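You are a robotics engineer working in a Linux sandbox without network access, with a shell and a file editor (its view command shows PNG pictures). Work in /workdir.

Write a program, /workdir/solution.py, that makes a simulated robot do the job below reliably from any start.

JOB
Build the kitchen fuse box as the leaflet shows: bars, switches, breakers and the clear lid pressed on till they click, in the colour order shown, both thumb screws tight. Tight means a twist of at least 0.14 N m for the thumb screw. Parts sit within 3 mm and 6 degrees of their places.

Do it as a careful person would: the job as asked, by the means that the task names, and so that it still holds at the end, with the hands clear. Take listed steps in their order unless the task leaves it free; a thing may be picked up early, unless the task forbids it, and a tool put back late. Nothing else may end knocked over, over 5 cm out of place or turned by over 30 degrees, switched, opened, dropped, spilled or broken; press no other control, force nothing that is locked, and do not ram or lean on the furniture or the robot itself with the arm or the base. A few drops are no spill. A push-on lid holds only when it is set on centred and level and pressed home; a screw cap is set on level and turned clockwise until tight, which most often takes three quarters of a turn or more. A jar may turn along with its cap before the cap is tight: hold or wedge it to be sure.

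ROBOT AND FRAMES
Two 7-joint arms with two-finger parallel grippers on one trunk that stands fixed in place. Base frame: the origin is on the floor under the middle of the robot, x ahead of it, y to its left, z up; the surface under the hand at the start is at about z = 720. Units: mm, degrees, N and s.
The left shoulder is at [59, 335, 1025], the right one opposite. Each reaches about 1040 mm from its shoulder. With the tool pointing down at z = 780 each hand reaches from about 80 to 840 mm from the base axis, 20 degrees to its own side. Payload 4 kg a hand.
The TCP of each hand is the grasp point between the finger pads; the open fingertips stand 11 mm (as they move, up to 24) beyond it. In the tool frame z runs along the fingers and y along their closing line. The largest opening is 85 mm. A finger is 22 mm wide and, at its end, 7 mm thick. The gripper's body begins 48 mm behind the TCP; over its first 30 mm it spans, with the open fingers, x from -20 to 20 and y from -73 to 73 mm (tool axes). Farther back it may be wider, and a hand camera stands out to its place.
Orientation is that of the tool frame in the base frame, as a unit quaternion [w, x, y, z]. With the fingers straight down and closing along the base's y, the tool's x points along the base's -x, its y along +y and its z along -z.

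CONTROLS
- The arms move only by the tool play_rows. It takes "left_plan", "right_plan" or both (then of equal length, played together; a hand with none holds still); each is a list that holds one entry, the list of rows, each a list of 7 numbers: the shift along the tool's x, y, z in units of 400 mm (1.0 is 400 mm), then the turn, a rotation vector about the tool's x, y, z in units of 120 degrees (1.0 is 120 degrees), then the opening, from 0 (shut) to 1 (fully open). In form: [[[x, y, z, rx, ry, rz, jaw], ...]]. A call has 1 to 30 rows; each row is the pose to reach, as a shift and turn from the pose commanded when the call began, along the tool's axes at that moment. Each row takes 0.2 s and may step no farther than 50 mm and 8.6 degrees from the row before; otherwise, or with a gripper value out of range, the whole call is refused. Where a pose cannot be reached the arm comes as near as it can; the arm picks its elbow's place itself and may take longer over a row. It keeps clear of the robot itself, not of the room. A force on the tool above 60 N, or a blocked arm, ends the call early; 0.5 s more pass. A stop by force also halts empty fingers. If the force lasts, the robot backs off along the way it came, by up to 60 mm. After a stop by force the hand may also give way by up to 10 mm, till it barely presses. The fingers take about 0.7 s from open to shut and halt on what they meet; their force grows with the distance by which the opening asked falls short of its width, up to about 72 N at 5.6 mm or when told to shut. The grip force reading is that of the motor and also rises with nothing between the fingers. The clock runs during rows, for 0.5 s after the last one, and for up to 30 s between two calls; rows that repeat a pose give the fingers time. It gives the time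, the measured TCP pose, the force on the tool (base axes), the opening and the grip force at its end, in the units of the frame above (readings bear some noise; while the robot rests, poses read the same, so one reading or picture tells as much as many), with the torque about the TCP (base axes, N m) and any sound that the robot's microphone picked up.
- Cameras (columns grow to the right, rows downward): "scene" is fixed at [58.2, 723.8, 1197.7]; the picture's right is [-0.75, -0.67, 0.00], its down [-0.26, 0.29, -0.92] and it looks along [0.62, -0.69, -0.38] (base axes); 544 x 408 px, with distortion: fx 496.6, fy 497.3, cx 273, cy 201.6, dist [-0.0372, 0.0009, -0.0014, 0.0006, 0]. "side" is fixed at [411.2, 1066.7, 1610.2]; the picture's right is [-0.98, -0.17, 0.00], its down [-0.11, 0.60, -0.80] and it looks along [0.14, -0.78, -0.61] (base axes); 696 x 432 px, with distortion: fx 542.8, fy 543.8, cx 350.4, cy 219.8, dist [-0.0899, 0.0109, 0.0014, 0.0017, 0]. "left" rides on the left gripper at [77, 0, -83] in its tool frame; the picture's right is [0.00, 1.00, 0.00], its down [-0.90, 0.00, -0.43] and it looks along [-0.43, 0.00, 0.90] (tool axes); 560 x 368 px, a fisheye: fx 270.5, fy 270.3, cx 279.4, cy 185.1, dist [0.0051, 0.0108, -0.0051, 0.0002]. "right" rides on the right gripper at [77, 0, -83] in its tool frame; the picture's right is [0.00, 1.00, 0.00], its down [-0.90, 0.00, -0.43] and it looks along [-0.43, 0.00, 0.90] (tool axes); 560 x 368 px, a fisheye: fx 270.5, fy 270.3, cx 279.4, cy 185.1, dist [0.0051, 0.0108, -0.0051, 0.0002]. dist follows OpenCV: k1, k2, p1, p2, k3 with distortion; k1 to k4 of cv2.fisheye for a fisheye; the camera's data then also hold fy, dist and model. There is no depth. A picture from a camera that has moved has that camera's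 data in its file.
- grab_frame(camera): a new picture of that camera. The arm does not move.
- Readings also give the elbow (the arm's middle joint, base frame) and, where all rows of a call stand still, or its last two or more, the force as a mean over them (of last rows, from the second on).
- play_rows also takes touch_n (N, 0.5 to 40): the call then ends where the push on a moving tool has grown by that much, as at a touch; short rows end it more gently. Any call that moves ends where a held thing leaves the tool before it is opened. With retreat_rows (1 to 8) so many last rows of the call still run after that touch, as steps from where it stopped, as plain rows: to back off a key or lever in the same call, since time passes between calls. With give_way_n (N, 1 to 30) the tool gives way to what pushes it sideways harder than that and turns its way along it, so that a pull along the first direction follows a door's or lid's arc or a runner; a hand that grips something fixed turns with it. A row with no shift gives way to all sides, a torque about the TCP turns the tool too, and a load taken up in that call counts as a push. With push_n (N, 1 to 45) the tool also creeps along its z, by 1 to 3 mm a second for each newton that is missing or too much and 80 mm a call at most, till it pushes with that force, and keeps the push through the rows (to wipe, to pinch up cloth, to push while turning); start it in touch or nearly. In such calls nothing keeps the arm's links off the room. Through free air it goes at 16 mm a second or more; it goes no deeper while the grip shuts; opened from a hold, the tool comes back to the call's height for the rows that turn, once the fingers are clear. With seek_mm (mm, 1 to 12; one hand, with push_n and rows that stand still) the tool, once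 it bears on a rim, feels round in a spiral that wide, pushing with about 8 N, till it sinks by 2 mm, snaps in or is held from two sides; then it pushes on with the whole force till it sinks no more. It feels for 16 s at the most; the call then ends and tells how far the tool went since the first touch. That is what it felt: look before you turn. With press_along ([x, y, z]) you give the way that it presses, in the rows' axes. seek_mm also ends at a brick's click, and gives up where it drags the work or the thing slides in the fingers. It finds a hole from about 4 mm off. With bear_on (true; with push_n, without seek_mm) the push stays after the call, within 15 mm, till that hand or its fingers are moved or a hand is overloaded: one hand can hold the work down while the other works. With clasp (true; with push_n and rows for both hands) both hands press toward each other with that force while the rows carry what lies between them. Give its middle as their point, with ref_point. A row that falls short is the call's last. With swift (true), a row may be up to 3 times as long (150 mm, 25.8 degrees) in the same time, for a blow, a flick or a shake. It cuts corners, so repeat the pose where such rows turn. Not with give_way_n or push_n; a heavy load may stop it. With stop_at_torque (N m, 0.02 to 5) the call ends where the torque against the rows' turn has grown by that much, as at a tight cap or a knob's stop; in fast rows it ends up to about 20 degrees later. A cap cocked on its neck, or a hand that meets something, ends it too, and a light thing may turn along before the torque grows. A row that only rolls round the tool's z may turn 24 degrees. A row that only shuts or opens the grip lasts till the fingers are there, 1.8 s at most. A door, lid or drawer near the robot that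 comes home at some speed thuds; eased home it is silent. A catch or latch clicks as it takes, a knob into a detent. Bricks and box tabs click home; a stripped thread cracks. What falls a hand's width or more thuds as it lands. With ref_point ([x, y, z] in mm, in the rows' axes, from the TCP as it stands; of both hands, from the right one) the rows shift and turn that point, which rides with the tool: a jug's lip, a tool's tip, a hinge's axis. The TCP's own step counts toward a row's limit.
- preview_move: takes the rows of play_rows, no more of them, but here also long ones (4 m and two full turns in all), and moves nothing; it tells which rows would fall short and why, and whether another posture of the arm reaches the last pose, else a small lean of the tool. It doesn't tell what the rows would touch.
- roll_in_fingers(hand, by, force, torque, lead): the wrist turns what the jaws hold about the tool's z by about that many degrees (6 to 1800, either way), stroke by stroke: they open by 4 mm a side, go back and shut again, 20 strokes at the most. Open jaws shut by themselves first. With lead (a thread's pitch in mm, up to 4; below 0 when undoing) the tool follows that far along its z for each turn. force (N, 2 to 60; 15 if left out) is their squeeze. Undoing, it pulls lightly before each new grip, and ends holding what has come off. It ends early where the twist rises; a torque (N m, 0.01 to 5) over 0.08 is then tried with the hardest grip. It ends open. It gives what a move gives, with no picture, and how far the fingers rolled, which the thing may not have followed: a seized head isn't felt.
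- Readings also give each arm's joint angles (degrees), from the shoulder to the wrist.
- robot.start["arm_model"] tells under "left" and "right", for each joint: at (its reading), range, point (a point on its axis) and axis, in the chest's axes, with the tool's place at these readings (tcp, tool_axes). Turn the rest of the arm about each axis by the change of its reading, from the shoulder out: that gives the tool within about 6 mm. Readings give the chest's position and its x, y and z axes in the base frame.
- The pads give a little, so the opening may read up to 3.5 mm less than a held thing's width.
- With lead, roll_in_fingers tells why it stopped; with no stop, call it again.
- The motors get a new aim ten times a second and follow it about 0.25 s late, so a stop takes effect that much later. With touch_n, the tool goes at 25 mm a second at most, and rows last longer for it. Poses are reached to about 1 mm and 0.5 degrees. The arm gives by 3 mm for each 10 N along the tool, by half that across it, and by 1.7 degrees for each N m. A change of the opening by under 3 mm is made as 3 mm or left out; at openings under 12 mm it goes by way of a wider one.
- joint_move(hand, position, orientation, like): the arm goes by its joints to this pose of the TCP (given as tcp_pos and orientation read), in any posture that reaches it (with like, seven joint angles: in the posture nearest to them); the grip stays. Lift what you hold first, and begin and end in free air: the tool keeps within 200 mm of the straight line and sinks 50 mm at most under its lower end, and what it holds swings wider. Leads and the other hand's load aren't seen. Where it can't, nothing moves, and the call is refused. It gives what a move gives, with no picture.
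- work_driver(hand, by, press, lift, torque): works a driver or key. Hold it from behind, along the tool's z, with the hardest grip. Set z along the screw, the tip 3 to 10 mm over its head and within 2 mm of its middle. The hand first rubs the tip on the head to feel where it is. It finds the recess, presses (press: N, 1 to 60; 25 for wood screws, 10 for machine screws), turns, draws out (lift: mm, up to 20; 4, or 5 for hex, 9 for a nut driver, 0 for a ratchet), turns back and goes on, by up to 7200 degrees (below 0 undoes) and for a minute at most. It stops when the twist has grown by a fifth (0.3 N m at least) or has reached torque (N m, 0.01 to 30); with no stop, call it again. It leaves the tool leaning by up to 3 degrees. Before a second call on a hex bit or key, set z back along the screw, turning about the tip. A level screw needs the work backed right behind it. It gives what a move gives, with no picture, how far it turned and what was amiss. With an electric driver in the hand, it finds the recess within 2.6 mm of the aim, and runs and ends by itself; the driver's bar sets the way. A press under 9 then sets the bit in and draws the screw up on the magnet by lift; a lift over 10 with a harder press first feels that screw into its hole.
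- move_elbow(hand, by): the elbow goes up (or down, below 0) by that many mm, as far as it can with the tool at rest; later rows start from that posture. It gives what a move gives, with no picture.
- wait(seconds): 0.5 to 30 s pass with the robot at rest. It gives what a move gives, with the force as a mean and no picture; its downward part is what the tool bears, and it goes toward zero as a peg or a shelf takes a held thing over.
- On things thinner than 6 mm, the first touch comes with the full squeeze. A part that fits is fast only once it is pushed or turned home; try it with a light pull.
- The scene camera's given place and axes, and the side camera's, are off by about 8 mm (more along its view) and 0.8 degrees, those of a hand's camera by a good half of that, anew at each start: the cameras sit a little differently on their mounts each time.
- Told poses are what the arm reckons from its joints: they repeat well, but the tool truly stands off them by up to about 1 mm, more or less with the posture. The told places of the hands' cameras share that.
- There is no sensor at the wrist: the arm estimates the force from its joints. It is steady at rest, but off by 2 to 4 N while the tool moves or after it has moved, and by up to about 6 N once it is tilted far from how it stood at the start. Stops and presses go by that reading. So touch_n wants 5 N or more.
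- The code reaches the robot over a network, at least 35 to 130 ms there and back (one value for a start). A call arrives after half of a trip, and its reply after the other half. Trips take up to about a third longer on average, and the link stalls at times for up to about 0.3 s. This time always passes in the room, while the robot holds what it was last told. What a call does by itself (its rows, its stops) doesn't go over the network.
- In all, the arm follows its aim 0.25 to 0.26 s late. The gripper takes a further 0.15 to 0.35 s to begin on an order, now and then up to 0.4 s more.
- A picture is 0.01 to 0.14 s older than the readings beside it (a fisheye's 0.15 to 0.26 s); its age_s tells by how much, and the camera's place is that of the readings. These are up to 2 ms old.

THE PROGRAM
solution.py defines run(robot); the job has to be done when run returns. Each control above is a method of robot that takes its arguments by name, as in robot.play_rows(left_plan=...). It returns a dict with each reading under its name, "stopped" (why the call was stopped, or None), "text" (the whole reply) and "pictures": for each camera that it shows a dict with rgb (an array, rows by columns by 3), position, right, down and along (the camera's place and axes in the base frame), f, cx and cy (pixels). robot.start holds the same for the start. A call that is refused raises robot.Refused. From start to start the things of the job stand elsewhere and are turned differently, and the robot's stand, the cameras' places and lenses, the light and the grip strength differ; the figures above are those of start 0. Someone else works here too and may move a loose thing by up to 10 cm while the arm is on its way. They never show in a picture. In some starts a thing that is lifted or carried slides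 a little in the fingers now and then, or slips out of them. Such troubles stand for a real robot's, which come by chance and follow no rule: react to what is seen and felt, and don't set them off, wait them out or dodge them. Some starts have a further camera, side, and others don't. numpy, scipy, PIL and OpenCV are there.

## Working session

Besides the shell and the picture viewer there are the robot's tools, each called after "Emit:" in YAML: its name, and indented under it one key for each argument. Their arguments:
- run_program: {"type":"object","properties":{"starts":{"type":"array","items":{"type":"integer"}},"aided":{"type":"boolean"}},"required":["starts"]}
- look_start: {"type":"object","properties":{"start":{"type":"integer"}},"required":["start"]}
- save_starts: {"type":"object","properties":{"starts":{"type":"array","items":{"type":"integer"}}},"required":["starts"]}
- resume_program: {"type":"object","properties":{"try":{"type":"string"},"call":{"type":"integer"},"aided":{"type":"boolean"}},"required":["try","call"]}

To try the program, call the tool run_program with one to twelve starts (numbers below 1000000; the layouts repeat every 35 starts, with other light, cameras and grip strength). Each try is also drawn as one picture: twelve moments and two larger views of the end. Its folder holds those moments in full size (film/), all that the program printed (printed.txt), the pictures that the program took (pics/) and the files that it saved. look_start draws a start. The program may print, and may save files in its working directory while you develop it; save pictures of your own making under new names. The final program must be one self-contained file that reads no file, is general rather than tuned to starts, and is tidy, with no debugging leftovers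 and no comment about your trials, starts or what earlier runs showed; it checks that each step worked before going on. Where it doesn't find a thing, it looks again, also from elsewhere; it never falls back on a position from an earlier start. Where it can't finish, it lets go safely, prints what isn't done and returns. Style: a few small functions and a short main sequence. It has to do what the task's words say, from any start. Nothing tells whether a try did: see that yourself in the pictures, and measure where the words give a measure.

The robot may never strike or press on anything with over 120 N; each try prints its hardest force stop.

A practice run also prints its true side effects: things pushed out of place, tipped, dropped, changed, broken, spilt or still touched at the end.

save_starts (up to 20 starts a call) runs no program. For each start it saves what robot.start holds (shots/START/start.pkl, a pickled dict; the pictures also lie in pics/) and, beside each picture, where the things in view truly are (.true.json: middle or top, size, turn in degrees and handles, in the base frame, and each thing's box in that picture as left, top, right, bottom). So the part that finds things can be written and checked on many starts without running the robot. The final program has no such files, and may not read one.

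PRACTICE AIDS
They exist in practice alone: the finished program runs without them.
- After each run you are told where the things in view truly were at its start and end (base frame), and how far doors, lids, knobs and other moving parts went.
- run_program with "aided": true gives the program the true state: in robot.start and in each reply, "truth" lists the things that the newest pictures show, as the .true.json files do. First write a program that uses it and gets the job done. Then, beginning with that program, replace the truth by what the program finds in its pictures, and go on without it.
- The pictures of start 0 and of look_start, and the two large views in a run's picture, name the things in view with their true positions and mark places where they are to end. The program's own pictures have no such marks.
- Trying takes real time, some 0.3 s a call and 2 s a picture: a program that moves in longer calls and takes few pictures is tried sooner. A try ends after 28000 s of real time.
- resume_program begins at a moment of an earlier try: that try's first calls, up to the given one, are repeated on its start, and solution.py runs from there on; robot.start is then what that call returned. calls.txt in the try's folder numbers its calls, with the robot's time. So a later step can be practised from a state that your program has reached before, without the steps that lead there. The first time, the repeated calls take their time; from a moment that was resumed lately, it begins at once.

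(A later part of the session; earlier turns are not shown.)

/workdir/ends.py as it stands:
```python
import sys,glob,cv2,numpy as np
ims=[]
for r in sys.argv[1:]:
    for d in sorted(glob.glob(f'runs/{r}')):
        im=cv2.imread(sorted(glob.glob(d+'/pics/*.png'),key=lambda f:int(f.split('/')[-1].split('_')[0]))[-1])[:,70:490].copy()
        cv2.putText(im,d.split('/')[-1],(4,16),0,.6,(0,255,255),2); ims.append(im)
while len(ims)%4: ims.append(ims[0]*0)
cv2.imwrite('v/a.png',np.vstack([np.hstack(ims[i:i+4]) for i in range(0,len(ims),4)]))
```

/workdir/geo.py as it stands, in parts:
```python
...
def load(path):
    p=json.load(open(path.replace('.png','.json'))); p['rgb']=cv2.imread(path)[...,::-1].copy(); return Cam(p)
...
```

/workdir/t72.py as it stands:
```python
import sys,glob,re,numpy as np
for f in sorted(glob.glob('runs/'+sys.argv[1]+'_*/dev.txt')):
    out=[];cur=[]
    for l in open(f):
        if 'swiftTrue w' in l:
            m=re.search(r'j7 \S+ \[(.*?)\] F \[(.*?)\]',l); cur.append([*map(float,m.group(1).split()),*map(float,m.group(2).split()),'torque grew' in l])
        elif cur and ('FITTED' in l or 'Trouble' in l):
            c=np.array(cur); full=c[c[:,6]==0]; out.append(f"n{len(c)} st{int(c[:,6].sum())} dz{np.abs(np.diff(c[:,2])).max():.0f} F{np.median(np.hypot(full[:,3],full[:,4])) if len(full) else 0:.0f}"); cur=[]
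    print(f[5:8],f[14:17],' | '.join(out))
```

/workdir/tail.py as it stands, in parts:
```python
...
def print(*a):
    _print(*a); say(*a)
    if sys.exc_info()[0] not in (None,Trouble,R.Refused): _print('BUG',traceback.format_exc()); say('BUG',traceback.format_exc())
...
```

Emit:
run_program:
  starts: [216,217,218,219,220,221,222,223,224,225,226,227]

```text
start 216: the program ran to its end; ended at 1929 s after 1007 calls; force stops 0; side effects: none; picture: runs/037_start216/film.png
truly, at the start (base frame, mm): cable grommet middle [540.0, 160.0, 746.0], turned -90.0 degrees; cable grommet middle [540.0, 96.0, 746.0], turned -90.0 degrees; cable grommet middle [540.0, 32.0, 746.0], turned -90.0 degrees; busbar middle [592.0, 80.0, 743.0], turned -90.0 degrees; fuse box cover middle [707.0, 343.0, 749.0], turned -90.0 degrees; blue neutral bar middle [557.0, -136.0, 739.0], turned 111.0 degrees; green earth bar middle [565.0, -237.0, 739.0], turned -68.0 degrees; main switch middle [755.0, -125.0, 770.0], turned -90.0 degrees; earth leakage switch middle [653.0, -250.0, 770.0], turned -90.0 degrees; purple breaker middle [755.0, -315.0, 770.0], turned -90.0 degrees; blue breaker middle [653.0, -115.0, 770.0], turned -90.0 degrees; black breaker middle [755.0, -225.0, 770.0], turned -90.0 degrees; black breaker middle [653.0, -185.0, 770.0], turned -90.0 degrees; orange breaker middle [653.0, -315.0, 770.0], turned -90.0 degrees; green breaker middle [755.0, -180.0, 770.0], turned -90.0 degrees; blank module middle [508.0, -330.0, 738.0], turned -180.0 degrees
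truly, at the end (base frame, mm): cable grommet middle [791.0, 115.0, 757.0], turned -90.0 degrees; cable grommet middle [791.0, 60.0, 757.0], turned -90.0 degrees; cable grommet middle [791.0, 5.0, 757.0], turned -91.0 degrees; busbar middle [665.0, 88.0, 746.0], turned -90.0 degrees; fuse box cover middle [707.0, 60.0, 789.0], turned -90.0 degrees; blue neutral bar middle [764.0, 102.0, 749.0], turned 90.0 degrees; green earth bar middle [764.0, 18.0, 749.0], turned 90.0 degrees; main switch middle [708.0, -23.0, 776.0], turned -90.0 degrees; earth leakage switch middle [708.0, 14.0, 776.0], turned -90.0 degrees; purple breaker middle [708.0, 41.0, 776.0], turned -90.0 degrees; blue breaker middle [708.0, 60.0, 776.0], turned -90.0 degrees; black breaker middle [708.0, 97.0, 776.0], turned -90.0 degrees; black breaker middle [708.0, 78.0, 776.0], turned -90.0 degrees; orange breaker middle [708.0, 115.0, 776.0], turned -90.0 degrees; green breaker middle [708.0, 133.0, 776.0], turned -90.0 degrees; blank module middle [708.0, 152.0, 771.0], turned 90.0 degrees
Trouble: the green bar was not grasped as planned
The fuse box is built.
calls 1007 pics 119 t 1928.9 real 3377 cpu 217

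start 217: the program ran to its end; ended at 2201 s after 1144 calls; force stops 0; side effects: none; picture: runs/037_start217/film.png
truly, at the start (base frame, mm): cable grommet middle [523.0, 104.0, 746.0], turned -156.0 degrees; cable grommet middle [540.0, -4.0, 746.0], turned -90.0 degrees; cable grommet middle [614.0, -248.0, 746.0], turned -12.0 degrees; busbar middle [592.0, -20.0, 743.0], turned -90.0 degrees; fuse box cover middle [707.0, 243.0, 749.0], turned -90.0 degrees; blue neutral bar middle [557.0, -265.0, 746.0], turned -90.0 degrees; green earth bar middle [539.0, -453.0, 739.0], turned 135.0 degrees; main switch middle [755.0, -225.0, 770.0], turned -90.0 degrees; earth leakage switch middle [653.0, -350.0, 770.0], turned -90.0 degrees; purple breaker middle [755.0, -415.0, 770.0], turned -90.0 degrees; blue breaker middle [653.0, -215.0, 770.0], turned -90.0 degrees; black breaker middle [755.0, -325.0, 770.0], turned -90.0 degrees; black breaker middle [653.0, -285.0, 770.0], turned -90.0 degrees; orange breaker middle [653.0, -415.0, 770.0], turned -90.0 degrees; green breaker middle [755.0, -280.0, 770.0], turned -90.0 degrees; blank module middle [755.0, -370.0, 765.0], turned -90.0 degrees
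truly, at the end (base frame, mm): cable grommet middle [791.0, -95.0, 757.0], turned 90.0 degrees; cable grommet middle [791.0, 15.0, 757.0], turned -90.0 degrees; cable grommet middle [791.0, -40.0, 757.0], turned -90.0 degrees; busbar middle [665.0, -12.0, 746.0], turned -90.0 degrees; fuse box cover middle [707.0, -39.0, 789.0], turned -90.0 degrees; blue neutral bar middle [764.0, 2.0, 749.0], turned -90.0 degrees; green earth bar middle [763.0, -82.0, 749.0], turned 89.0 degrees; main switch middle [707.0, -123.0, 776.0], turned -90.0 degrees; earth leakage switch middle [707.0, -86.0, 776.0], turned -90.0 degrees; purple breaker middle [707.0, -58.0, 776.0], turned -90.0 degrees; blue breaker middle [707.0, -40.0, 776.0], turned -90.0 degrees; black breaker middle [707.0, -3.0, 776.0], turned -91.0 degrees; black breaker middle [707.0, -21.0, 776.0], turned -90.0 degrees; orange breaker middle [708.0, 15.0, 776.0], turned -91.0 degrees; green breaker middle [708.0, 34.0, 776.0], turned -90.0 degrees; blank module middle [708.0, 52.0, 771.0], turned 90.0 degrees
Trouble: it found no way there; nothing moved
Trouble: it found no way there; nothing moved
Trouble: it found no way there; nothing moved
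Trouble: it found no way there; nothing moved
Trouble: the grommet had to be let go where it was
The fuse box is built.
calls 1136 pics 129 t 2200.7 real 3706 cpu 246

start 218: the program ran to its end; ended at 2000 s after 1071 calls; force stops 0; side effects: none; picture: runs/037_start218/film.png
truly, at the start (base frame, mm): cable grommet middle [525.0, 160.0, 746.0], turned 135.0 degrees; cable grommet middle [542.0, -54.0, 746.0], turned -136.0 degrees; cable grommet middle [578.0, 139.0, 746.0], turned -144.0 degrees; busbar middle [592.0, 30.0, 743.0], turned -90.0 degrees; fuse box cover middle [707.0, 293.0, 749.0], turned -90.0 degrees; blue neutral bar middle [538.0, -248.0, 739.0], turned -40.0 degrees; green earth bar middle [584.0, -335.0, 739.0], turned -86.0 degrees; main switch middle [755.0, -175.0, 770.0], turned -90.0 degrees; earth leakage switch middle [519.0, -382.0, 750.0], turned -166.0 degrees; purple breaker middle [755.0, -365.0, 770.0], turned -90.0 degrees; blue breaker middle [653.0, -165.0, 770.0], turned -90.0 degrees; black breaker middle [755.0, -275.0, 770.0], turned -90.0 degrees; black breaker middle [653.0, -235.0, 770.0], turned -90.0 degrees; orange breaker middle [653.0, -365.0, 770.0], turned -90.0 degrees; green breaker middle [755.0, -230.0, 770.0], turned -90.0 degrees; blank module middle [830.0, -312.0, 736.0], turned 0.0 degrees
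truly, at the end (base frame, mm): cable grommet middle [790.0, 64.0, 757.0], turned -90.0 degrees; cable grommet middle [791.0, -45.0, 757.0], turned -90.0 degrees; cable grommet middle [791.0, 9.0, 757.0], turned -90.0 degrees; busbar middle [664.0, 37.0, 746.0], turned -90.0 degrees; fuse box cover middle [707.0, 10.0, 789.0], turned -90.0 degrees; blue neutral bar middle [763.0, 52.0, 749.0], turned 90.0 degrees; green earth bar middle [763.0, -32.0, 749.0], turned 90.0 degrees; main switch middle [707.0, -73.0, 776.0], turned -90.0 degrees; earth leakage switch middle [707.0, -36.0, 776.0], turned -90.0 degrees; purple breaker middle [707.0, -9.0, 776.0], turned -90.0 degrees; blue breaker middle [707.0, 10.0, 776.0], turned -90.0 degrees; black breaker middle [707.0, 46.0, 776.0], turned -90.0 degrees; black breaker middle [707.0, 28.0, 776.0], turned -90.0 degrees; orange breaker middle [707.0, 65.0, 776.0], turned -89.0 degrees; green breaker middle [707.0, 83.0, 776.0], turned -90.0 degrees; blank module middle [707.0, 102.0, 771.0], turned 90.0 degrees
Trouble: the thumb screw has moved
The fuse box is built.
calls 1071 pics 131 t 1999.5 real 3466 cpu 262

start 219: the program ran to its end; ended at 1847 s after 1012 calls; force stops 0; side effects: none; picture: runs/037_start219/film.png
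truly, at the start (base frame, mm): cable grommet middle [540.0, 160.0, 746.0], turned -90.0 degrees; cable grommet middle [540.0, 96.0, 746.0], turned -90.0 degrees; cable grommet middle [540.0, 32.0, 746.0], turned -90.0 degrees; busbar middle [592.0, 80.0, 743.0], turned -90.0 degrees; fuse box cover middle [748.0, 365.0, 749.0], turned 104.0 degrees; blue neutral bar middle [516.0, -158.0, 737.0], turned -28.0 degrees; green earth bar middle [585.0, -369.0, 731.0], turned -178.0 degrees; main switch middle [755.0, -125.0, 770.0], turned -90.0 degrees; earth leakage switch middle [533.0, -259.0, 750.0], turned -157.0 degrees; purple breaker middle [755.0, -315.0, 770.0], turned -90.0 degrees; blue breaker middle [653.0, -115.0, 770.0], turned -90.0 degrees; black breaker middle [755.0, -225.0, 770.0], turned -90.0 degrees; black breaker middle [653.0, -185.0, 770.0], turned -90.0 degrees; orange breaker middle [653.0, -315.0, 770.0], turned -90.0 degrees; green breaker middle [755.0, -180.0, 770.0], turned -90.0 degrees; blank module middle [755.0, -270.0, 765.0], turned -90.0 degrees
truly, at the end (base frame, mm): cable grommet middle [791.0, 4.0, 757.0], turned -90.0 degrees; cable grommet middle [791.0, 60.0, 757.0], turned -90.0 degrees; cable grommet middle [791.0, 115.0, 757.0], turned -90.0 degrees; busbar middle [665.0, 88.0, 746.0], turned -90.0 degrees; fuse box cover middle [708.0, 60.0, 789.0], turned -90.0 degrees; blue neutral bar middle [763.0, 102.0, 749.0], turned 90.0 degrees; green earth bar middle [763.0, 18.0, 749.0], turned 90.0 degrees; main switch middle [707.0, -23.0, 776.0], turned -90.0 degrees; earth leakage switch middle [707.0, 14.0, 776.0], turned -90.0 degrees; purple breaker middle [707.0, 41.0, 776.0], turned -90.0 degrees; blue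 breaker middle [707.0, 60.0, 776.0], turned -90.0 degrees; black breaker middle [707.0, 97.0, 776.0], turned -90.0 degrees; black breaker middle [707.0, 78.0, 776.0], turned -90.0 degrees; orange breaker middle [707.0, 115.0, 776.0], turned -90.0 degrees; green breaker middle [707.0, 133.0, 776.0], turned -90.0 degrees; blank module middle [707.0, 152.0, 771.0], turned -90.0 degrees
Trouble: the blue bar has slipped out of the fingers
The fuse box is built.
calls 1012 pics 119 t 1847.0 real 3239 cpu 226

start 220: the program ran to its end; ended at 1692 s after 923 calls; force stops 0; side effects: none; picture: runs/037_start220/film.png
truly, at the start (base frame, mm): cable grommet middle [540.0, 110.0, 746.0], turned -90.0 degrees; cable grommet middle [540.0, 46.0, 746.0], turned -90.0 degrees; cable grommet middle [540.0, -18.0, 746.0], turned -90.0 degrees; busbar middle [592.0, 30.0, 743.0], turned -90.0 degrees; fuse box cover middle [749.0, 352.0, 747.0], turned -4.0 degrees; blue neutral bar middle [561.0, -198.0, 739.0], turned -142.0 degrees; green earth bar middle [517.0, -328.0, 737.0], turned 58.0 degrees; main switch middle [755.0, -175.0, 770.0], turned -90.0 degrees; earth leakage switch middle [653.0, -300.0, 770.0], turned -90.0 degrees; purple breaker middle [755.0, -365.0, 770.0], turned -90.0 degrees; blue breaker middle [653.0, -165.0, 770.0], turned -90.0 degrees; black breaker middle [755.0, -275.0, 770.0], turned -90.0 degrees; black breaker middle [653.0, -235.0, 770.0], turned -90.0 degrees; orange breaker middle [653.0, -365.0, 770.0], turned -90.0 degrees; green breaker middle [755.0, -230.0, 770.0], turned -90.0 degrees; blank module middle [780.0, -315.0, 765.0], turned -91.0 degrees
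truly, at the end (base frame, mm): cable grommet middle [791.0, 65.0, 757.0], turned -90.0 degrees; cable grommet middle [792.0, 10.0, 757.0], turned -90.0 degrees; cable grommet middle [791.0, -45.0, 757.0], turned -90.0 degrees; busbar middle [665.0, 38.0, 746.0], turned -90.0 degrees; fuse box cover middle [708.0, 10.0, 789.0], turned -90.0 degrees; blue neutral bar middle [764.0, 52.0, 749.0], turned 90.0 degrees; green earth bar middle [764.0, -32.0, 749.0], turned 90.0 degrees; main switch middle [707.0, -73.0, 776.0], turned -90.0 degrees; earth leakage switch middle [708.0, -36.0, 776.0], turned -90.0 degrees; purple breaker middle [708.0, -8.0, 776.0], turned -90.0 degrees; blue breaker middle [708.0, 10.0, 776.0], turned -90.0 degrees; black breaker middle [708.0, 47.0, 776.0], turned -90.0 degrees; black breaker middle [708.0, 29.0, 776.0], turned -90.0 degrees; orange breaker middle [708.0, 65.0, 776.0], turned -90.0 degrees; green breaker middle [708.0, 84.0, 776.0], turned -90.0 degrees; blank module middle [708.0, 102.0, 771.0], turned -90.0 degrees
Trouble: the clear lid is not where it was
The fuse box is built.
calls 923 pics 111 t 1691.5 real 3066 cpu 221

start 221: the program ran to its end; ended at 1932 s after 1030 calls; force stops 0; side effects: none; picture: runs/037_start221/film.png
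truly, at the start (base frame, mm): cable grommet middle [540.0, 110.0, 746.0], turned -90.0 degrees; cable grommet middle [566.0, -172.0, 746.0], turned 5.0 degrees; cable grommet middle [540.0, -18.0, 746.0], turned -90.0 degrees; busbar middle [592.0, 30.0, 743.0], turned -90.0 degrees; fuse box cover middle [707.0, 293.0, 749.0], turned -90.0 degrees; blue neutral bar middle [530.0, -201.0, 739.0], turned 90.0 degrees; green earth bar middle [535.0, -281.0, 739.0], turned 100.0 degrees; main switch middle [755.0, -175.0, 770.0], turned -90.0 degrees; earth leakage switch middle [639.0, -296.0, 750.0], turned 43.0 degrees; purple breaker middle [755.0, -365.0, 770.0], turned -90.0 degrees; blue breaker middle [653.0, -165.0, 770.0], turned -90.0 degrees; black breaker middle [755.0, -275.0, 770.0], turned -90.0 degrees; black breaker middle [653.0, -235.0, 770.0], turned -90.0 degrees; orange breaker middle [653.0, -365.0, 770.0], turned -90.0 degrees; green breaker middle [755.0, -230.0, 770.0], turned -90.0 degrees; blank module middle [755.0, -320.0, 765.0], turned -90.0 degrees
truly, at the end (base frame, mm): cable grommet middle [791.0, 10.0, 757.0], turned -90.0 degrees; cable grommet middle [791.0, 65.0, 757.0], turned 90.0 degrees; cable grommet middle [791.0, -45.0, 757.0], turned -90.0 degrees; busbar middle [665.0, 38.0, 746.0], turned -90.0 degrees; fuse box cover middle [708.0, 10.0, 789.0], turned -90.0 degrees; blue neutral bar middle [764.0, 52.0, 749.0], turned 90.0 degrees; green earth bar middle [764.0, -32.0, 749.0], turned 90.0 degrees; main switch middle [708.0, -73.0, 776.0], turned -90.0 degrees; earth leakage switch middle [708.0, -36.0, 776.0], turned -90.0 degrees; purple breaker middle [708.0, -9.0, 776.0], turned -90.0 degrees; blue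 breaker middle [708.0, 10.0, 776.0], turned -90.0 degrees; black breaker middle [708.0, 47.0, 776.0], turned -90.0 degrees; black breaker middle [708.0, 28.0, 776.0], turned -90.0 degrees; orange breaker middle [708.0, 65.0, 776.0], turned -90.0 degrees; green breaker middle [708.0, 83.0, 776.0], turned -90.0 degrees; blank module middle [708.0, 102.0, 771.0], turned -90.0 degrees
The fuse box is built.
calls 1030 pics 119 t 1932.1 real 3205 cpu 249

start 222: the program ran to its end; ended at 3168 s after 1616 calls; force stops 0; side effects: none; picture: runs/037_start222/film.png
truly, at the start (base frame, mm): cable grommet middle [540.0, 60.0, 746.0], turned -90.0 degrees; cable grommet middle [475.0, 240.0, 725.0], turned 134.0 degrees; cable grommet middle [493.0, -150.0, 725.0], turned 83.0 degrees; busbar middle [592.0, -20.0, 743.0], turned -90.0 degrees; fuse box cover middle [707.0, 243.0, 749.0], turned -90.0 degrees; blue neutral bar middle [557.0, -265.0, 746.0], turned -90.0 degrees; green earth bar middle [592.0, -335.0, 739.0], turned 145.0 degrees; main switch middle [755.0, -225.0, 770.0], turned -90.0 degrees; earth leakage switch middle [842.0, -448.0, 744.0], turned 0.0 degrees; purple breaker middle [755.0, -415.0, 770.0], turned -90.0 degrees; blue breaker middle [653.0, -215.0, 770.0], turned -90.0 degrees; black breaker middle [755.0, -325.0, 770.0], turned -90.0 degrees; black breaker middle [653.0, -285.0, 770.0], turned -90.0 degrees; orange breaker middle [653.0, -415.0, 770.0], turned -90.0 degrees; green breaker middle [755.0, -280.0, 770.0], turned -90.0 degrees; blank module middle [755.0, -370.0, 765.0], turned -90.0 degrees
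truly, at the end (base frame, mm): cable grommet middle [791.0, 15.0, 757.0], turned -90.0 degrees; cable grommet middle [791.0, -40.0, 757.0], turned -91.0 degrees; cable grommet middle [791.0, -94.0, 757.0], turned 89.0 degrees; busbar middle [665.0, -12.0, 746.0], turned -90.0 degrees; fuse box cover middle [707.0, -40.0, 789.0], turned -90.0 degrees; blue neutral bar middle [764.0, 2.0, 749.0], turned -91.0 degrees; green earth bar middle [763.0, -82.0, 749.0], turned 90.0 degrees; main switch middle [707.0, -122.0, 776.0], turned -90.0 degrees; earth leakage switch middle [707.0, -86.0, 776.0], turned -90.0 degrees; purple breaker middle [707.0, -58.0, 776.0], turned -90.0 degrees; blue breaker middle [708.0, -40.0, 776.0], turned -90.0 degrees; black breaker middle [708.0, -3.0, 776.0], turned -90.0 degrees; black breaker middle [708.0, -21.0, 776.0], turned -90.0 degrees; orange breaker middle [708.0, 16.0, 776.0], turned -91.0 degrees; green breaker middle [708.0, 34.0, 776.0], turned -90.0 degrees; blank module middle [708.0, 52.0, 771.0], turned 90.0 degrees
Trouble: the grommet has slipped out of the fingers
Trouble: the grommet is not free for the fingers
Trouble: something is in the way of the grommet
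Trouble: the grommet has slipped out of the fingers
Trouble: the black breaker has slipped out of the fingers
Trouble: the thumb screw has slipped out of the fingers
The fuse box is built.
calls 1616 pics 217 t 3168.1 real 4901 cpu 533

start 223: the program ran to its end; ended at 2267 s after 1232 calls; force stops 0; side effects: none; picture: runs/037_start223/film.png
truly, at the start (base frame, mm): cable grommet middle [540.0, 210.0, 746.0], turned -90.0 degrees; cable grommet middle [493.0, 52.0, 725.0], turned -88.0 degrees; cable grommet middle [565.0, 252.0, 746.0], turned 15.0 degrees; busbar middle [592.0, 130.0, 743.0], turned -90.0 degrees; fuse box cover middle [707.0, 393.0, 749.0], turned -90.0 degrees; blue neutral bar middle [590.0, -152.0, 739.0], turned 88.0 degrees; green earth bar middle [539.0, -199.0, 739.0], turned -14.0 degrees; main switch middle [755.0, -75.0, 770.0], turned -90.0 degrees; earth leakage switch middle [653.0, -200.0, 770.0], turned -90.0 degrees; purple breaker middle [755.0, -265.0, 770.0], turned -90.0 degrees; blue breaker middle [653.0, -65.0, 770.0], turned -90.0 degrees; black breaker middle [755.0, -175.0, 770.0], turned -90.0 degrees; black breaker middle [653.0, -135.0, 770.0], turned -90.0 degrees; orange breaker middle [653.0, -265.0, 770.0], turned -90.0 degrees; green breaker middle [755.0, -130.0, 770.0], turned -90.0 degrees; blank module middle [755.0, -220.0, 765.0], turned -90.0 degrees
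truly, at the end (base frame, mm): cable grommet middle [790.0, 56.0, 757.0], turned -90.0 degrees; cable grommet middle [790.0, 166.0, 757.0], turned 90.0 degrees; cable grommet middle [790.0, 110.0, 757.0], turned 90.0 degrees; busbar middle [663.0, 138.0, 746.0], turned -90.0 degrees; fuse box cover middle [706.0, 111.0, 789.0], turned -90.0 degrees; blue neutral bar middle [763.0, 152.0, 749.0], turned 90.0 degrees; green earth bar middle [763.0, 68.0, 749.0], turned 90.0 degrees; main switch middle [707.0, 28.0, 776.0], turned -90.0 degrees; earth leakage switch middle [707.0, 64.0, 776.0], turned -90.0 degrees; purple breaker middle [707.0, 92.0, 776.0], turned -90.0 degrees; blue breaker middle [707.0, 110.0, 776.0], turned -90.0 degrees; black breaker middle [707.0, 147.0, 776.0], turned -90.0 degrees; black breaker middle [707.0, 129.0, 776.0], turned -90.0 degrees; orange breaker middle [707.0, 166.0, 776.0], turned -90.0 degrees; green breaker middle [707.0, 184.0, 776.0], turned -90.0 degrees; blank module middle [707.0, 202.0, 771.0], turned 90.0 degrees
Trouble: the grommet is not where it was
Trouble: the blue bar has slipped out of the fingers
Trouble: the blue bar is not free for the fingers
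Trouble: it found no way there; nothing moved
Trouble: it found no way there; nothing moved
Trouble: the blank module has slipped out of the fingers
The fuse box is built.
calls 1228 pics 159 t 2266.8 real 3786 cpu 330

start 224: the program ran to its end; ended at 1965 s after 1082 calls; force stops 0; side effects: none; picture: runs/037_start224/film.png
truly, at the start (base frame, mm): cable grommet middle [587.0, 381.0, 746.0], turned 152.0 degrees; cable grommet middle [540.0, 46.0, 746.0], turned -90.0 degrees; cable grommet middle [540.0, -18.0, 746.0], turned -90.0 degrees; busbar middle [592.0, 30.0, 743.0], turned -90.0 degrees; fuse box cover middle [707.0, 293.0, 749.0], turned -90.0 degrees; blue neutral bar middle [593.0, -204.0, 739.0], turned 5.0 degrees; green earth bar middle [547.0, -271.0, 739.0], turned -1.0 degrees; main switch middle [755.0, -175.0, 770.0], turned -90.0 degrees; earth leakage switch middle [546.0, -399.0, 750.0], turned -99.0 degrees; purple breaker middle [755.0, -365.0, 770.0], turned -90.0 degrees; blue breaker middle [653.0, -165.0, 770.0], turned -90.0 degrees; black breaker middle [755.0, -275.0, 770.0], turned -90.0 degrees; black breaker middle [653.0, -235.0, 770.0], turned -90.0 degrees; orange breaker middle [653.0, -365.0, 770.0], turned -90.0 degrees; green breaker middle [755.0, -230.0, 770.0], turned -90.0 degrees; blank module middle [755.0, -320.0, 765.0], turned -90.0 degrees
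truly, at the end (base frame, mm): cable grommet middle [791.0, 66.0, 757.0], turned -90.0 degrees; cable grommet middle [791.0, -44.0, 757.0], turned -90.0 degrees; cable grommet middle [791.0, 10.0, 757.0], turned -90.0 degrees; busbar middle [665.0, 38.0, 746.0], turned -90.0 degrees; fuse box cover middle [708.0, 10.0, 789.0], turned -90.0 degrees; blue neutral bar middle [764.0, 52.0, 749.0], turned 90.0 degrees; green earth bar middle [764.0, -32.0, 749.0], turned 90.0 degrees; main switch middle [708.0, -72.0, 776.0], turned -90.0 degrees; earth leakage switch middle [708.0, -36.0, 776.0], turned -90.0 degrees; purple breaker middle [708.0, -8.0, 776.0], turned -90.0 degrees; blue breaker middle [708.0, 10.0, 776.0], turned -90.0 degrees; black breaker middle [708.0, 47.0, 776.0], turned -90.0 degrees; black breaker middle [708.0, 29.0, 776.0], turned -90.0 degrees; orange breaker middle [708.0, 66.0, 776.0], turned -90.0 degrees; green breaker middle [708.0, 84.0, 776.0], turned -90.0 degrees; blank module middle [708.0, 102.0, 771.0], turned -90.0 degrees
Trouble: the hand has no room with the thumb screw
The fuse box is built.
calls 1082 pics 123 t 1965.1 real 3522 cpu 262

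start 225: the program ran to its end; ended at 1871 s after 1009 calls; force stops 0; side effects: none; picture: runs/037_start225/film.png
truly, at the start (base frame, mm): cable grommet middle [602.0, 154.0, 746.0], turned 89.0 degrees; cable grommet middle [497.0, -236.0, 725.0], turned -66.0 degrees; cable grommet middle [504.0, -28.0, 725.0], turned 105.0 degrees; busbar middle [592.0, 30.0, 743.0], turned -90.0 degrees; fuse box cover middle [707.0, 293.0, 749.0], turned -90.0 degrees; blue neutral bar middle [557.0, -215.0, 746.0], turned -90.0 degrees; green earth bar middle [612.0, -399.0, 739.0], turned -6.0 degrees; main switch middle [755.0, -175.0, 770.0], turned -90.0 degrees; earth leakage switch middle [653.0, -300.0, 770.0], turned -90.0 degrees; purple breaker middle [755.0, -365.0, 770.0], turned -90.0 degrees; blue breaker middle [653.0, -165.0, 770.0], turned -90.0 degrees; black breaker middle [755.0, -275.0, 770.0], turned -90.0 degrees; black breaker middle [653.0, -235.0, 770.0], turned -90.0 degrees; orange breaker middle [653.0, -365.0, 770.0], turned -90.0 degrees; green breaker middle [755.0, -230.0, 770.0], turned -90.0 degrees; blank module middle [755.0, -320.0, 765.0], turned -90.0 degrees
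truly, at the end (base frame, mm): cable grommet middle [791.0, -45.0, 757.0], turned 90.0 degrees; cable grommet middle [791.0, 10.0, 757.0], turned 90.0 degrees; cable grommet middle [791.0, 65.0, 757.0], turned -90.0 degrees; busbar middle [664.0, 38.0, 746.0], turned -90.0 degrees; fuse box cover middle [707.0, 11.0, 789.0], turned -90.0 degrees; blue neutral bar middle [763.0, 52.0, 749.0], turned -90.0 degrees; green earth bar middle [763.0, -32.0, 749.0], turned 90.0 degrees; main switch middle [707.0, -72.0, 776.0], turned -90.0 degrees; earth leakage switch middle [707.0, -36.0, 776.0], turned -90.0 degrees; purple breaker middle [707.0, -8.0, 776.0], turned -90.0 degrees; blue breaker middle [707.0, 10.0, 776.0], turned -90.0 degrees; black breaker middle [707.0, 47.0, 776.0], turned -90.0 degrees; black breaker middle [707.0, 29.0, 776.0], turned -90.0 degrees; orange breaker middle [707.0, 66.0, 776.0], turned -90.0 degrees; green breaker middle [707.0, 84.0, 776.0], turned -90.0 degrees; blank module middle [707.0, 102.0, 771.0], turned -91.0 degrees
The fuse box is built.
calls 1006 pics 116 t 1871.1 real 3289 cpu 185

start 226: the program ran to its end; ended at 2356 s after 1216 calls; force stops 0; side effects: none; picture: runs/037_start226/film.png
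truly, at the start (base frame, mm): cable grommet middle [586.0, 187.0, 746.0], turned 179.0 degrees; cable grommet middle [491.0, 54.0, 725.0], turned -93.0 degrees; cable grommet middle [540.0, 32.0, 746.0], turned -90.0 degrees; busbar middle [592.0, 80.0, 743.0], turned -90.0 degrees; fuse box cover middle [707.0, 343.0, 749.0], turned -90.0 degrees; blue neutral bar middle [567.0, -139.0, 739.0], turned -154.0 degrees; green earth bar middle [537.0, -354.0, 739.0], turned 149.0 degrees; main switch middle [755.0, -125.0, 770.0], turned -90.0 degrees; earth leakage switch middle [653.0, -250.0, 770.0], turned -90.0 degrees; purple breaker middle [755.0, -315.0, 770.0], turned -90.0 degrees; blue breaker middle [653.0, -115.0, 770.0], turned -90.0 degrees; black breaker middle [755.0, -225.0, 770.0], turned -90.0 degrees; black breaker middle [653.0, -185.0, 770.0], turned -90.0 degrees; orange breaker middle [653.0, -315.0, 770.0], turned -90.0 degrees; green breaker middle [755.0, -180.0, 770.0], turned -90.0 degrees; blank module middle [833.0, -325.0, 736.0], turned 0.0 degrees
truly, at the end (base frame, mm): cable grommet middle [791.0, 115.0, 757.0], turned -90.0 degrees; cable grommet middle [791.0, 5.0, 757.0], turned 89.0 degrees; cable grommet middle [791.0, 60.0, 757.0], turned -90.0 degrees; busbar middle [665.0, 89.0, 746.0], turned -90.0 degrees; fuse box cover middle [707.0, 61.0, 789.0], turned -90.0 degrees; blue neutral bar middle [764.0, 102.0, 749.0], turned 90.0 degrees; main switch middle [707.0, -22.0, 776.0], turned -90.0 degrees; earth leakage switch middle [707.0, 14.0, 776.0], turned -90.0 degrees; purple breaker middle [708.0, 42.0, 776.0], turned -90.0 degrees; blue breaker middle [708.0, 60.0, 776.0], turned -90.0 degrees; black breaker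 middle [708.0, 79.0, 776.0], turned -90.0 degrees; black breaker middle [708.0, 97.0, 776.0], turned -90.0 degrees; orange breaker middle [708.0, 116.0, 776.0], turned -90.0 degrees; green breaker middle [708.0, 134.0, 776.0], turned -91.0 degrees; blank module middle [708.0, 152.0, 771.0], turned 90.0 degrees; thumb screw middle [772.0, 165.0, 792.0], turned 135.0 degrees
Trouble: the hand has no room with the thumb screw
The fuse box is built.
calls 1216 pics 146 t 2356.3 real 3756 cpu 260

start 227: the program ran to its end; ended at 1945 s after 1055 calls; force stops 0; side effects: none; picture: runs/037_start227/film.png
truly, at the start (base frame, mm): cable grommet middle [528.0, -142.0, 746.0], turned -38.0 degrees; cable grommet middle [497.0, 169.0, 725.0], turned -59.0 degrees; cable grommet middle [540.0, -18.0, 746.0], turned -90.0 degrees; busbar middle [592.0, 30.0, 743.0], turned -90.0 degrees; fuse box cover middle [707.0, 293.0, 749.0], turned -90.0 degrees; blue neutral bar middle [540.0, -232.0, 739.0], turned -146.0 degrees; green earth bar middle [562.0, -400.0, 739.0], turned 82.0 degrees; main switch middle [755.0, -175.0, 770.0], turned -90.0 degrees; earth leakage switch middle [619.0, -315.0, 750.0], turned -85.0 degrees; purple breaker middle [755.0, -365.0, 770.0], turned -90.0 degrees; blue breaker middle [653.0, -165.0, 770.0], turned -90.0 degrees; black breaker middle [755.0, -275.0, 770.0], turned -90.0 degrees; black breaker middle [653.0, -235.0, 770.0], turned -90.0 degrees; orange breaker middle [653.0, -365.0, 770.0], turned -90.0 degrees; green breaker middle [755.0, -230.0, 770.0], turned -90.0 degrees; blank module middle [755.0, -320.0, 765.0], turned -90.0 degrees
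truly, at the end (base frame, mm): cable grommet middle [790.0, 10.0, 757.0], turned -90.0 degrees; cable grommet middle [790.0, -45.0, 757.0], turned 90.0 degrees; cable grommet middle [790.0, 66.0, 757.0], turned -90.0 degrees; busbar middle [664.0, 38.0, 746.0], turned -90.0 degrees; fuse box cover middle [706.0, 11.0, 789.0], turned -90.0 degrees; blue neutral bar middle [763.0, 53.0, 749.0], turned 90.0 degrees; green earth bar middle [763.0, -31.0, 749.0], turned 90.0 degrees; main switch middle [707.0, -72.0, 776.0], turned -90.0 degrees; earth leakage switch middle [707.0, -35.0, 776.0], turned -90.0 degrees; purple breaker middle [707.0, -8.0, 776.0], turned -90.0 degrees; blue breaker middle [707.0, 11.0, 776.0], turned -90.0 degrees; black breaker middle [707.0, 47.0, 776.0], turned -90.0 degrees; black breaker middle [707.0, 29.0, 776.0], turned -90.0 degrees; orange breaker middle [707.0, 66.0, 776.0], turned -90.0 degrees; green breaker middle [707.0, 84.0, 776.0], turned -89.0 degrees; blank module middle [707.0, 103.0, 771.0], turned -90.0 degrees
Trouble: the cover was not grasped as planned
The fuse box is built.
calls 1054 pics 123 t 1944.5 real 3363 cpu 199
```

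```bash
cd /workdir && OMP_NUM_THREADS=1 timeout 300 python3 ends.py '037_*' | tail -3; python3 t72.py 037 | tail -12; grep -B9 -A3 -m1 "no way there" runs/037_start217/dev.txt | cut -c1-175; grep -A8 "let go where" runs/037_start217/dev.txt | cut -c1-150; grep -A14 "HOP green bar" runs/037_start226/dev.txt | grep -E "HOP|in at|pressed|FITTED|snap" | cut -c1-160 | tail -6
```

```text
037 216 n28 st7 dz2 F2 | n29 st6 dz2 F4
037 217 n25 st5 dz2 F2 | n26 st6 dz2 F4
037 218 n25 st5 dz1 F3 | n28 st7 dz2 F4
037 219 n25 st5 dz2 F3 | n25 st5 dz2 F2
037 220 n25 st5 dz1 F3 | n27 st6 dz2 F2
037 221 n26 st7 dz1 F3 | n25 st5 dz2 F3
037 222 n26 st6 dz2 F3 | n28 st6 dz2 F5
037 223 n27 st6 dz2 F4 | n25 st5 dz2 F3
037 224 n25 st5 dz1 F4 | n26 st6 dz2 F4
037 225 n28 st6 dz1 F3 | n27 st7 dz2 F5
037 226 n26 st6 dz1 F4 | n27 st5 dz1 F1
037 227 n25 st5 dz2 F4 | n27 st7 dz2 F3
[205 t422 r860] HOP grommet [ 568.3 -387.   737. ] up[-1. -0. -0.] yaw-90 right w32 lean 30>60 cost 8.4 to [ 568.  -388.   746.4] up [0. 0. 1.]
[209 t434 r871]   sight grommet [ 0.7 -0.7 -0.6  0.  -0.   0.1] [0.57, 0.53] 
[217 t450 r895]   load [ 0.4 -0.3  1.6  0.1  1.7 -0.1] 0.45 w32.0 g[-0.9 -0.   0.5] 
[226 t478 r923]    . joint  [ 586.4 -417.1  895.5] F [ 0.7  2.8 -0.6] M [-0.34, 0.21, -0.22] 
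[228 t480 r926]   sight grommet [-1.3 -2.7 -0.1  0.  -0.   0.3] [0.71, 0.71] 
[228 t480 r926]   way up [ 566.7 -391.1  746.3] up[-0.  0. -1.] yaw120 
[228 t480 r932] HOP grommet [ 566.7 -391.1  746.3] up[-0.  0. -1.] yaw120 right w32 lean 60>30 cost 26.1 to [ 568. -388.  737.] up [-1. -0.  0.]
[233 t499 r951]   sight grommet [ 0.2  2.3 -0.5  0.  -0.1 -0.1] [0.65, 0.66] 
[241 t516 r978]    . move_  [ 555.5 -386.6  888.3] F [0.9 2.5 0.1] M [-0.41, 0.06, -0.4] right hand out of reach, approached as far as the arm can: row 1
[241 t516 r978] Trouble: it found no way there; nothing moved
[244 t522 r989]    . move_  [ 557.5 -380.2  878.3] F [-1.4  1.7 -1.1] M [-0.43, -0.3, -0.24] right hand out of reach, approached as far as the arm can: row 1
[244 t522 r989] Trouble: it found no way there; nothing moved
[247 t526 r997]    . move_  [ 556.7 -380.1  874.9] F [-0.4  3.7 -0.8] M [-0.49, -0.1, -0.34] right hand out of reach, approached as far as the arm can: row 1
[254 t541 r1023] Trouble: the grommet had to be let go where it was
[254 t541 r1023] search grommet [ 568.7 -387.9  735. ] up[-1.  0.  0.] yaw60
[258 t554 r1035]    . joint  [ 552.9 -409.1  873.8] F [ 0.1  0.6 -1.2] M [-0.03, -0.11, -0.22] 
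[268 t570 r1053]   found [ 568.8 -387.8  737. ] up[-1.  0.  0.] yaw60 0.00 
[268 t570 r1058] HOP grommet [ 568.8 -387.8  737. ] up[-1.  0.  0.] yaw60 right w32 lean 0>0 cost 16.5 to [ 568. -388.  737.] up [-1. -0.  0.]
[272 t579 r1067]   sight grommet [-1.5  0.4 -0.2  0.   0.1  1.6] [0.6, 0.53] 
[280 t595 r1089]   load [-0.6  0.3 -1.  -0.2 -4.7  0.2] 0.48 w32.0 g[ 0. -0.  1.] 
[282 t600 r1096]   lower short 2.4
[284 t603 r1104] HOP grommet [ 568.2 -387.3  737. ] up[-1.  0. -0.] yaw-90 right w32 lean 30>60 cost 8.4 to [ 568.  -388.   746.4] up [0. 0. 1.]
[453 t917 r1519] HOP green bar [ 568.7 -151.5  745.5] up[ 0. -0.  1.] yaw90 left w56 lean 15>15 cost 4.1 to [763.3  18.7 748.5] up [0. 0. 1.]
[474 t953 r1573]   in at [ 0.2 -0.1  4.3  0.3  0.   0. ] release 0.0
[475 t955 r1580]    . play_ push_25 [761.1  17.8 768.5] F [-4.   2.7 25. ] M [0.35, 0.45, -0.01] heard: snap
[476 t956 r1583]   pressed [-0.6  0.1 -0.3  0.3 -0.8  0.2] True
[481 t962 r1592] FITTED green bar
[481 t962 r1592] HOP busbar [592.5  80.7 742.8] up[-0. -0.  1.] yaw90 left w12 lean 0>0 cost 1.9 to [664.3  88.6 745.8] up [0. 0. 1.]
```

View /workdir/v/a.png

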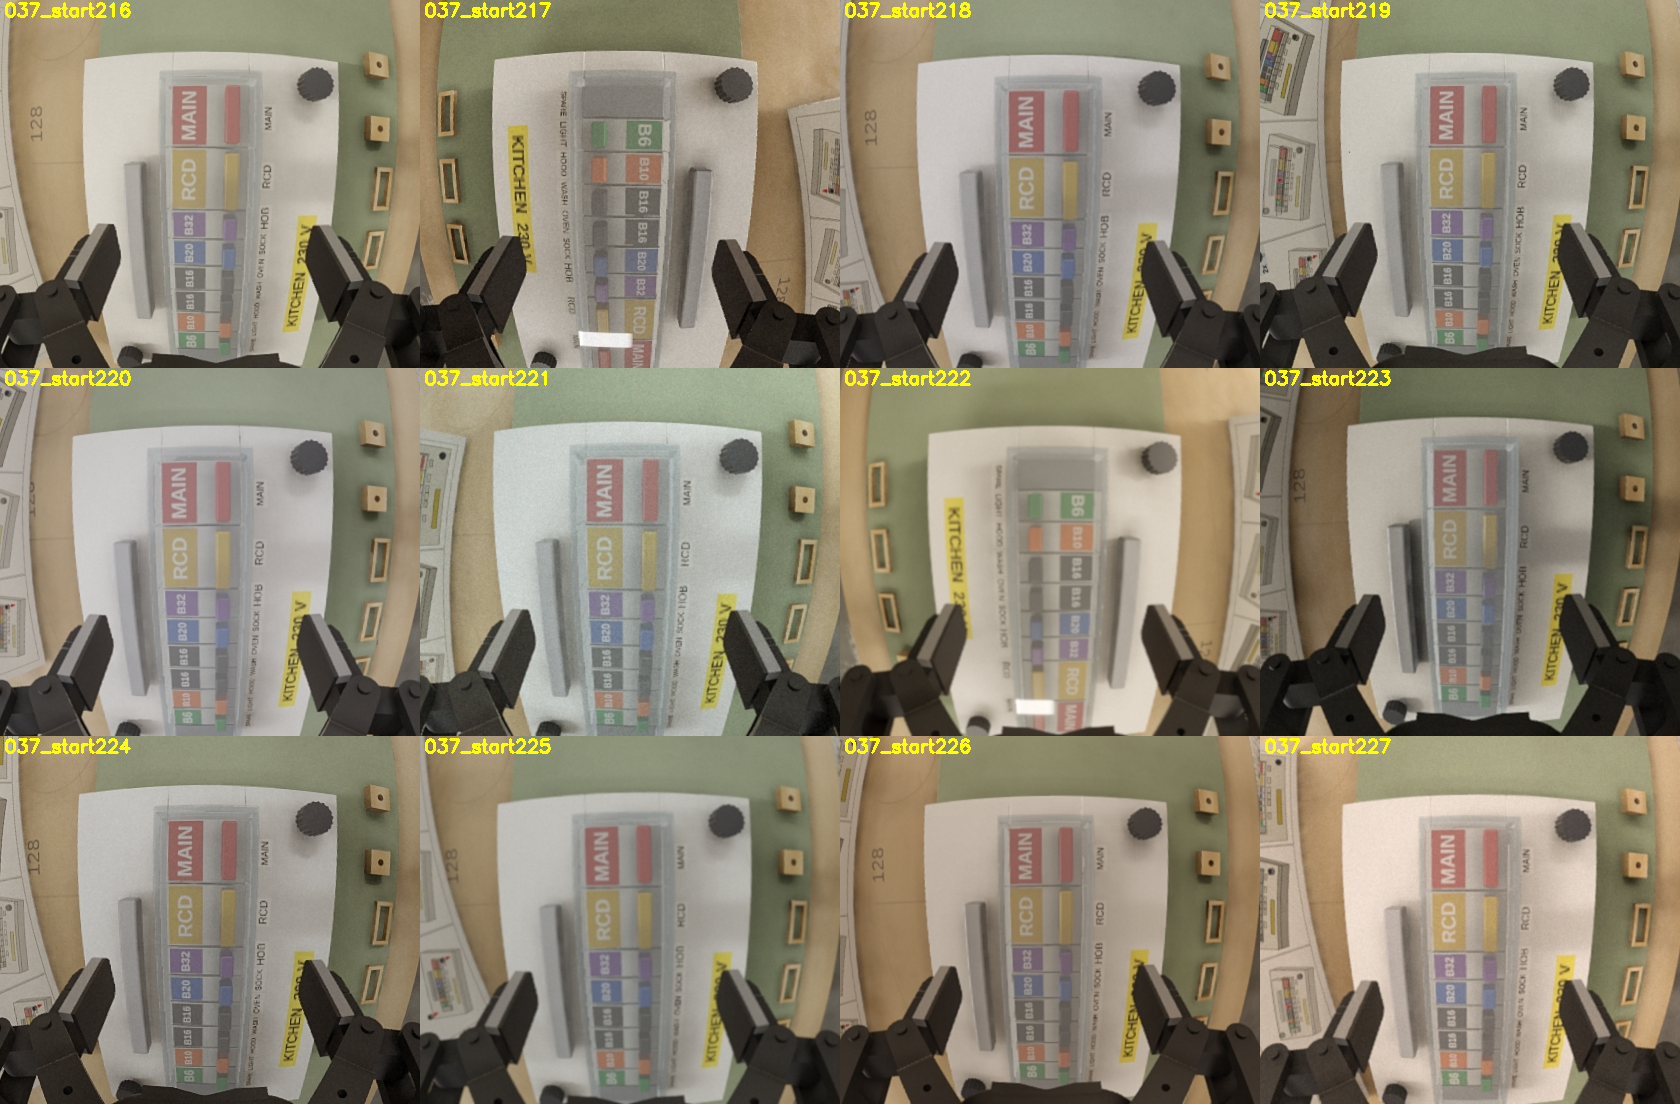

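```bash
cd /workdir && cat src/d_kin.py | sed -n 3,60p; cat > t86.py <<'E'
import pickle,glob,numpy as np
np.set_printoptions(precision=0,suppress=True,linewidth=200)
for d in sorted(glob.glob('runs/03[3467]_*')):
    log,data=pickle.load(open(d+'/log.pkl','rb'))
    for i,(n,name,kw,r) in enumerate(log):
        if name=='move_elbow':
            h=kw['hand']; p=[x for x in log[:i] if x[1]!='grab_frame'][-1][3]; nx=log[i+1]
            print(d[5:],n,h,np.array(p[h+'_tcp_pos']),np.array(p[h+'_joint angles']),'->',np.array(r[h+'_joint angles']),'then',('ok',np.array(nx[2]['like']),np.array(nx[2]['position'])) if nx[1]=='joint_move' else 'REFUSED')
E
python3 t86.py | sed 's/array//g' | cut -c1-230; grep -n -i "refus\|no way" runs/037_start217/calls.txt | head -4 | cut -c1-400
```

```text
# ---------------------------------------------------------------- arm kinematics

UPPER_ARM, FOREARM, HAND = 420.8, 314.6, 309.5
LONGEST_SPAN = 731
SWIVELS = np.radians([0, 20, -20, 40, -40, 60, -60])[:, None]


def ball_angles(r):
    """The turns about z, y and z again that make up these rotations."""
    return np.stack([np.arctan2(r[..., 1, 2], r[..., 0, 2]), np.arccos(r[..., 2, 2].clip(-1, 1)), np.arctan2(r[..., 2, 1], -r[..., 2, 0])], -1)


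class Kinematics:
    """Shoulder, elbow and wrist as ball, hinge and ball: close enough to choose a posture."""

    def __init__(self, start, side):
        model = start['arm_model'][side]
        chest = shift(start['chest position'])
        chest[:3, :3] = np.array(start['chest axes']).T
        points = carry(chest, np.array(model['point']))
        self.shoulder = np.r_[points[0, :2], points[1, 2]]
        self.signs = np.array([-1, 1, 1, 1, 1, 1, 1] if side == 'left' else [1, 1, -1, 1, -1, 1, -1])
        self.limits = np.array(model['range']).T
        self.heading, self.flange = chest[:3, :3], np.eye(3)
        self.flange = self.orientation(np.array(model['at'])).T @ self.heading @ np.array(model['tool_axes']).T

    def orientation(self, joints):
        angles = joints * self.signs
        upper, bend, wrist = (Rotation.from_euler('ZYZ', part, degrees=True).as_matrix()
                              for part in (angles[..., :3], angles[..., 3:4] * Y, angles[..., 4:]))
        return self.heading @ upper @ bend @ wrist @ self.flange

    def line(self, tools):
        """From the shoulder to the wrist."""
        return tools[..., :3, 3] - HAND * tools[..., :3, 2] - self.shoulder

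    def within_reach(self, tools):
        """The poses, drawn in towards the shoulder where they are too far out."""
        line, tools = self.line(tools), tools.copy()
        tools[..., :3, 3] -= unit(line) * np.maximum(norm(line) - LONGEST_SPAN, 0)[..., None]
        return tools

    def postures(self, tools):
        """Joint angles for tool poses, with the elbow in several places, and how awkward each set is."""
        line = self.line(tools)[..., None, :]
        span, out = norm(line).clip(0, LONGEST_SPAN)[..., None], unit(line)
        level = unit(np.cross(Z, out))
        hinge = np.cos(SWIVELS) * level + np.sin(SWIVELS) * np.cross(out, level)
        along = (span ** 2 + UPPER_ARM ** 2 - FOREARM ** 2) / (2 * span)
        elbow = along * out + np.sqrt((UPPER_ARM ** 2 - along ** 2).clip(0)) * np.cross(out, hinge)
        upper, fore = (np.stack([np.cross(hinge, link), hinge, link], -1) for link in (unit(elbow), unit(span * out - elbow)))
        bend = np.arccos((upper[..., 2] * fore[..., 2]).sum(-1, keepdims=True))
        wrist = np.swapaxes(fore, -1, -2) @ tools[..., None, :3, :3] @ self.flange.T
        joints = np.degrees(np.concatenate([ball_angles(self.heading.T @ upper), bend, ball_angles(wrist)], -1)) * self.signs
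        spare = np.delete(np.minimum(joints - self.limits[0], self.limits[1] - joints), 3, -1).min(-1)
        cramped = (1 - spare / 35).clip(0) ** 2 + (1 - np.abs(joints[..., 5]) / 35).clip(0) ** 2
        return joints, 1.5 * SWIVELS.T[0] ** 2 + 6 * cramped + 100 * (spare < 5)
033_start183 214 right [ 553. -199.  889.] [-25.  50. -76. 117. -89. -61. -95.] -> [   4.   26.  -22.  118. -111.  -22.  -84.] then REFUSED
033_start186 314 left [ 550. -349.  890.] [ 87.  66.  48.  72.  -4.   5. -49.] -> [  74.   60.   19.   71.   85.   19. -118.] then ('ok', ([  65.,   67.,    0.,   69.,  109.,   31., -131.]), ([ 551., -350.,  891.]))
033_start189 439 right [ 656. -113.  952.] [  43.   78.  120.   27.   98. -118. -175.] -> [  44.   78.  120.   27.   98. -118. -175.] then REFUSED
033_start189 443 right [ 581. -306.  952.] [ -41.   49.  -55.   78. -171.  -68.   85.] -> [ -40.   48.  -52.   78. -174.  -68.   87.] then REFUSED
033_start190 239 left [ 547. -324.  885.] [ 87.  64.  48.  78.  19.  -0. -70.] -> [ 87.  64.  48.  78.  17.  -0. -67.] then REFUSED
033_start190 281 left [ 547. -324.  886.] [ 88.  64.  48.  78.  45.  -0. -96.] -> [  74.   57.   20.   78.  100.   18. -132.] then ('ok', ([  64.,   66.,    0.,   75.,  118.,   33., -141.]), ([ 548., -325.,  886.]))
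034_start192 493 right [ 657. -114.  954.] [  43.   78.  120.   26.   98. -118. -175.] -> [  43.   78.  120.   26.   98. -118. -175.] then REFUSED
034_start192 497 right [ 584. -308.  952.] [ -41.   49.  -54.   77. -171.  -69.   86.] -> [ -40.   48.  -52.   77. -174.  -69.   88.] then REFUSED
036_start207 791 right [ 642. -114.  888.] [ 26.  61.  56.  76.  93. -96. -52.] -> [  3.  51.   6.  75. 125. -69. -61.] then REFUSED
037_start217 241 right [ 556. -387.  888.] [-57.  48. -75. 120. -90. -43. -70.] -> [ -32.   26.  -29.  121. -122.  -10.  -47.] then REFUSED
037_start217 244 right [ 557. -380.  878.] [   4.   26.    0.  119. -120.  -19.  -89.] -> [   4.   26.    0.  119. -120.  -19.  -89.] then REFUSED
037_start217 247 right [ 557. -380.  875.] [   5.   26.    2.  120. -119.  -18.  -91.] -> [   5.   26.    2.  120. -119.  -18.  -91.] then REFUSED
037_start217 250 right [ 558. -380.  876.] [   5.   26.    1.  119. -120.  -18.  -90.] -> [   5.   26.    1.  119. -120.  -18.  -90.] then REFUSED
037_start223 439 left [757. 153. 898.] [ 28.  43.  13.  92.  61.   7. -80.] -> [ 28.  43.  13.  92.  61.   7. -80.] then REFUSED
037_start223 519 right [ 546. -102.  887.] [ 85.  48.  69. 125.  63. -18.  70.] -> [ 71.  36.  44. 125. -26.  -9. 166.] then REFUSED
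037_start225 139 left [ 548. -326.  884.] [ 87.  65.  48.  78.  18.   0. -69.] -> [  79.   60.   29.   77.   78.   12. -117.] then ('ok', ([  64.,   66.,    0.,   76.,  118.,   33., -141.]), ([ 549., -326.,  885.]))
037_start225 213 left [ 548. -326.  886.] [ 87.  65.  48.  78.  20.   0. -72.] -> [  78.   59.   28.   77.   83.   14. -121.] then ('ok', ([  64.,   66.,    0.,   75.,  118.,   33., -141.]), ([ 549., -325.,  885.]))
037_start225 366 left [ 550. -209.  889.] [ 96.  70.  61.  77.   3.  27. -78.] -> [  78.   57.   19.   76.   64.   43. -118.] then ('ok', ([  68.,   67.,    0.,   75.,   86.,   53., -135.]), ([ 549., -209.,  890.]))
037_start227 201 left [ 536. -329.  886.] [ 89.  65.  49.  78.   8.   0. -60.] -> [  70.   57.    9.   77.  101.   25. -128.] then ('ok', ([  65.,   64.,    0.,   76.,  115.,   33., -139.]), ([ 536., -329.,  886.]))
```

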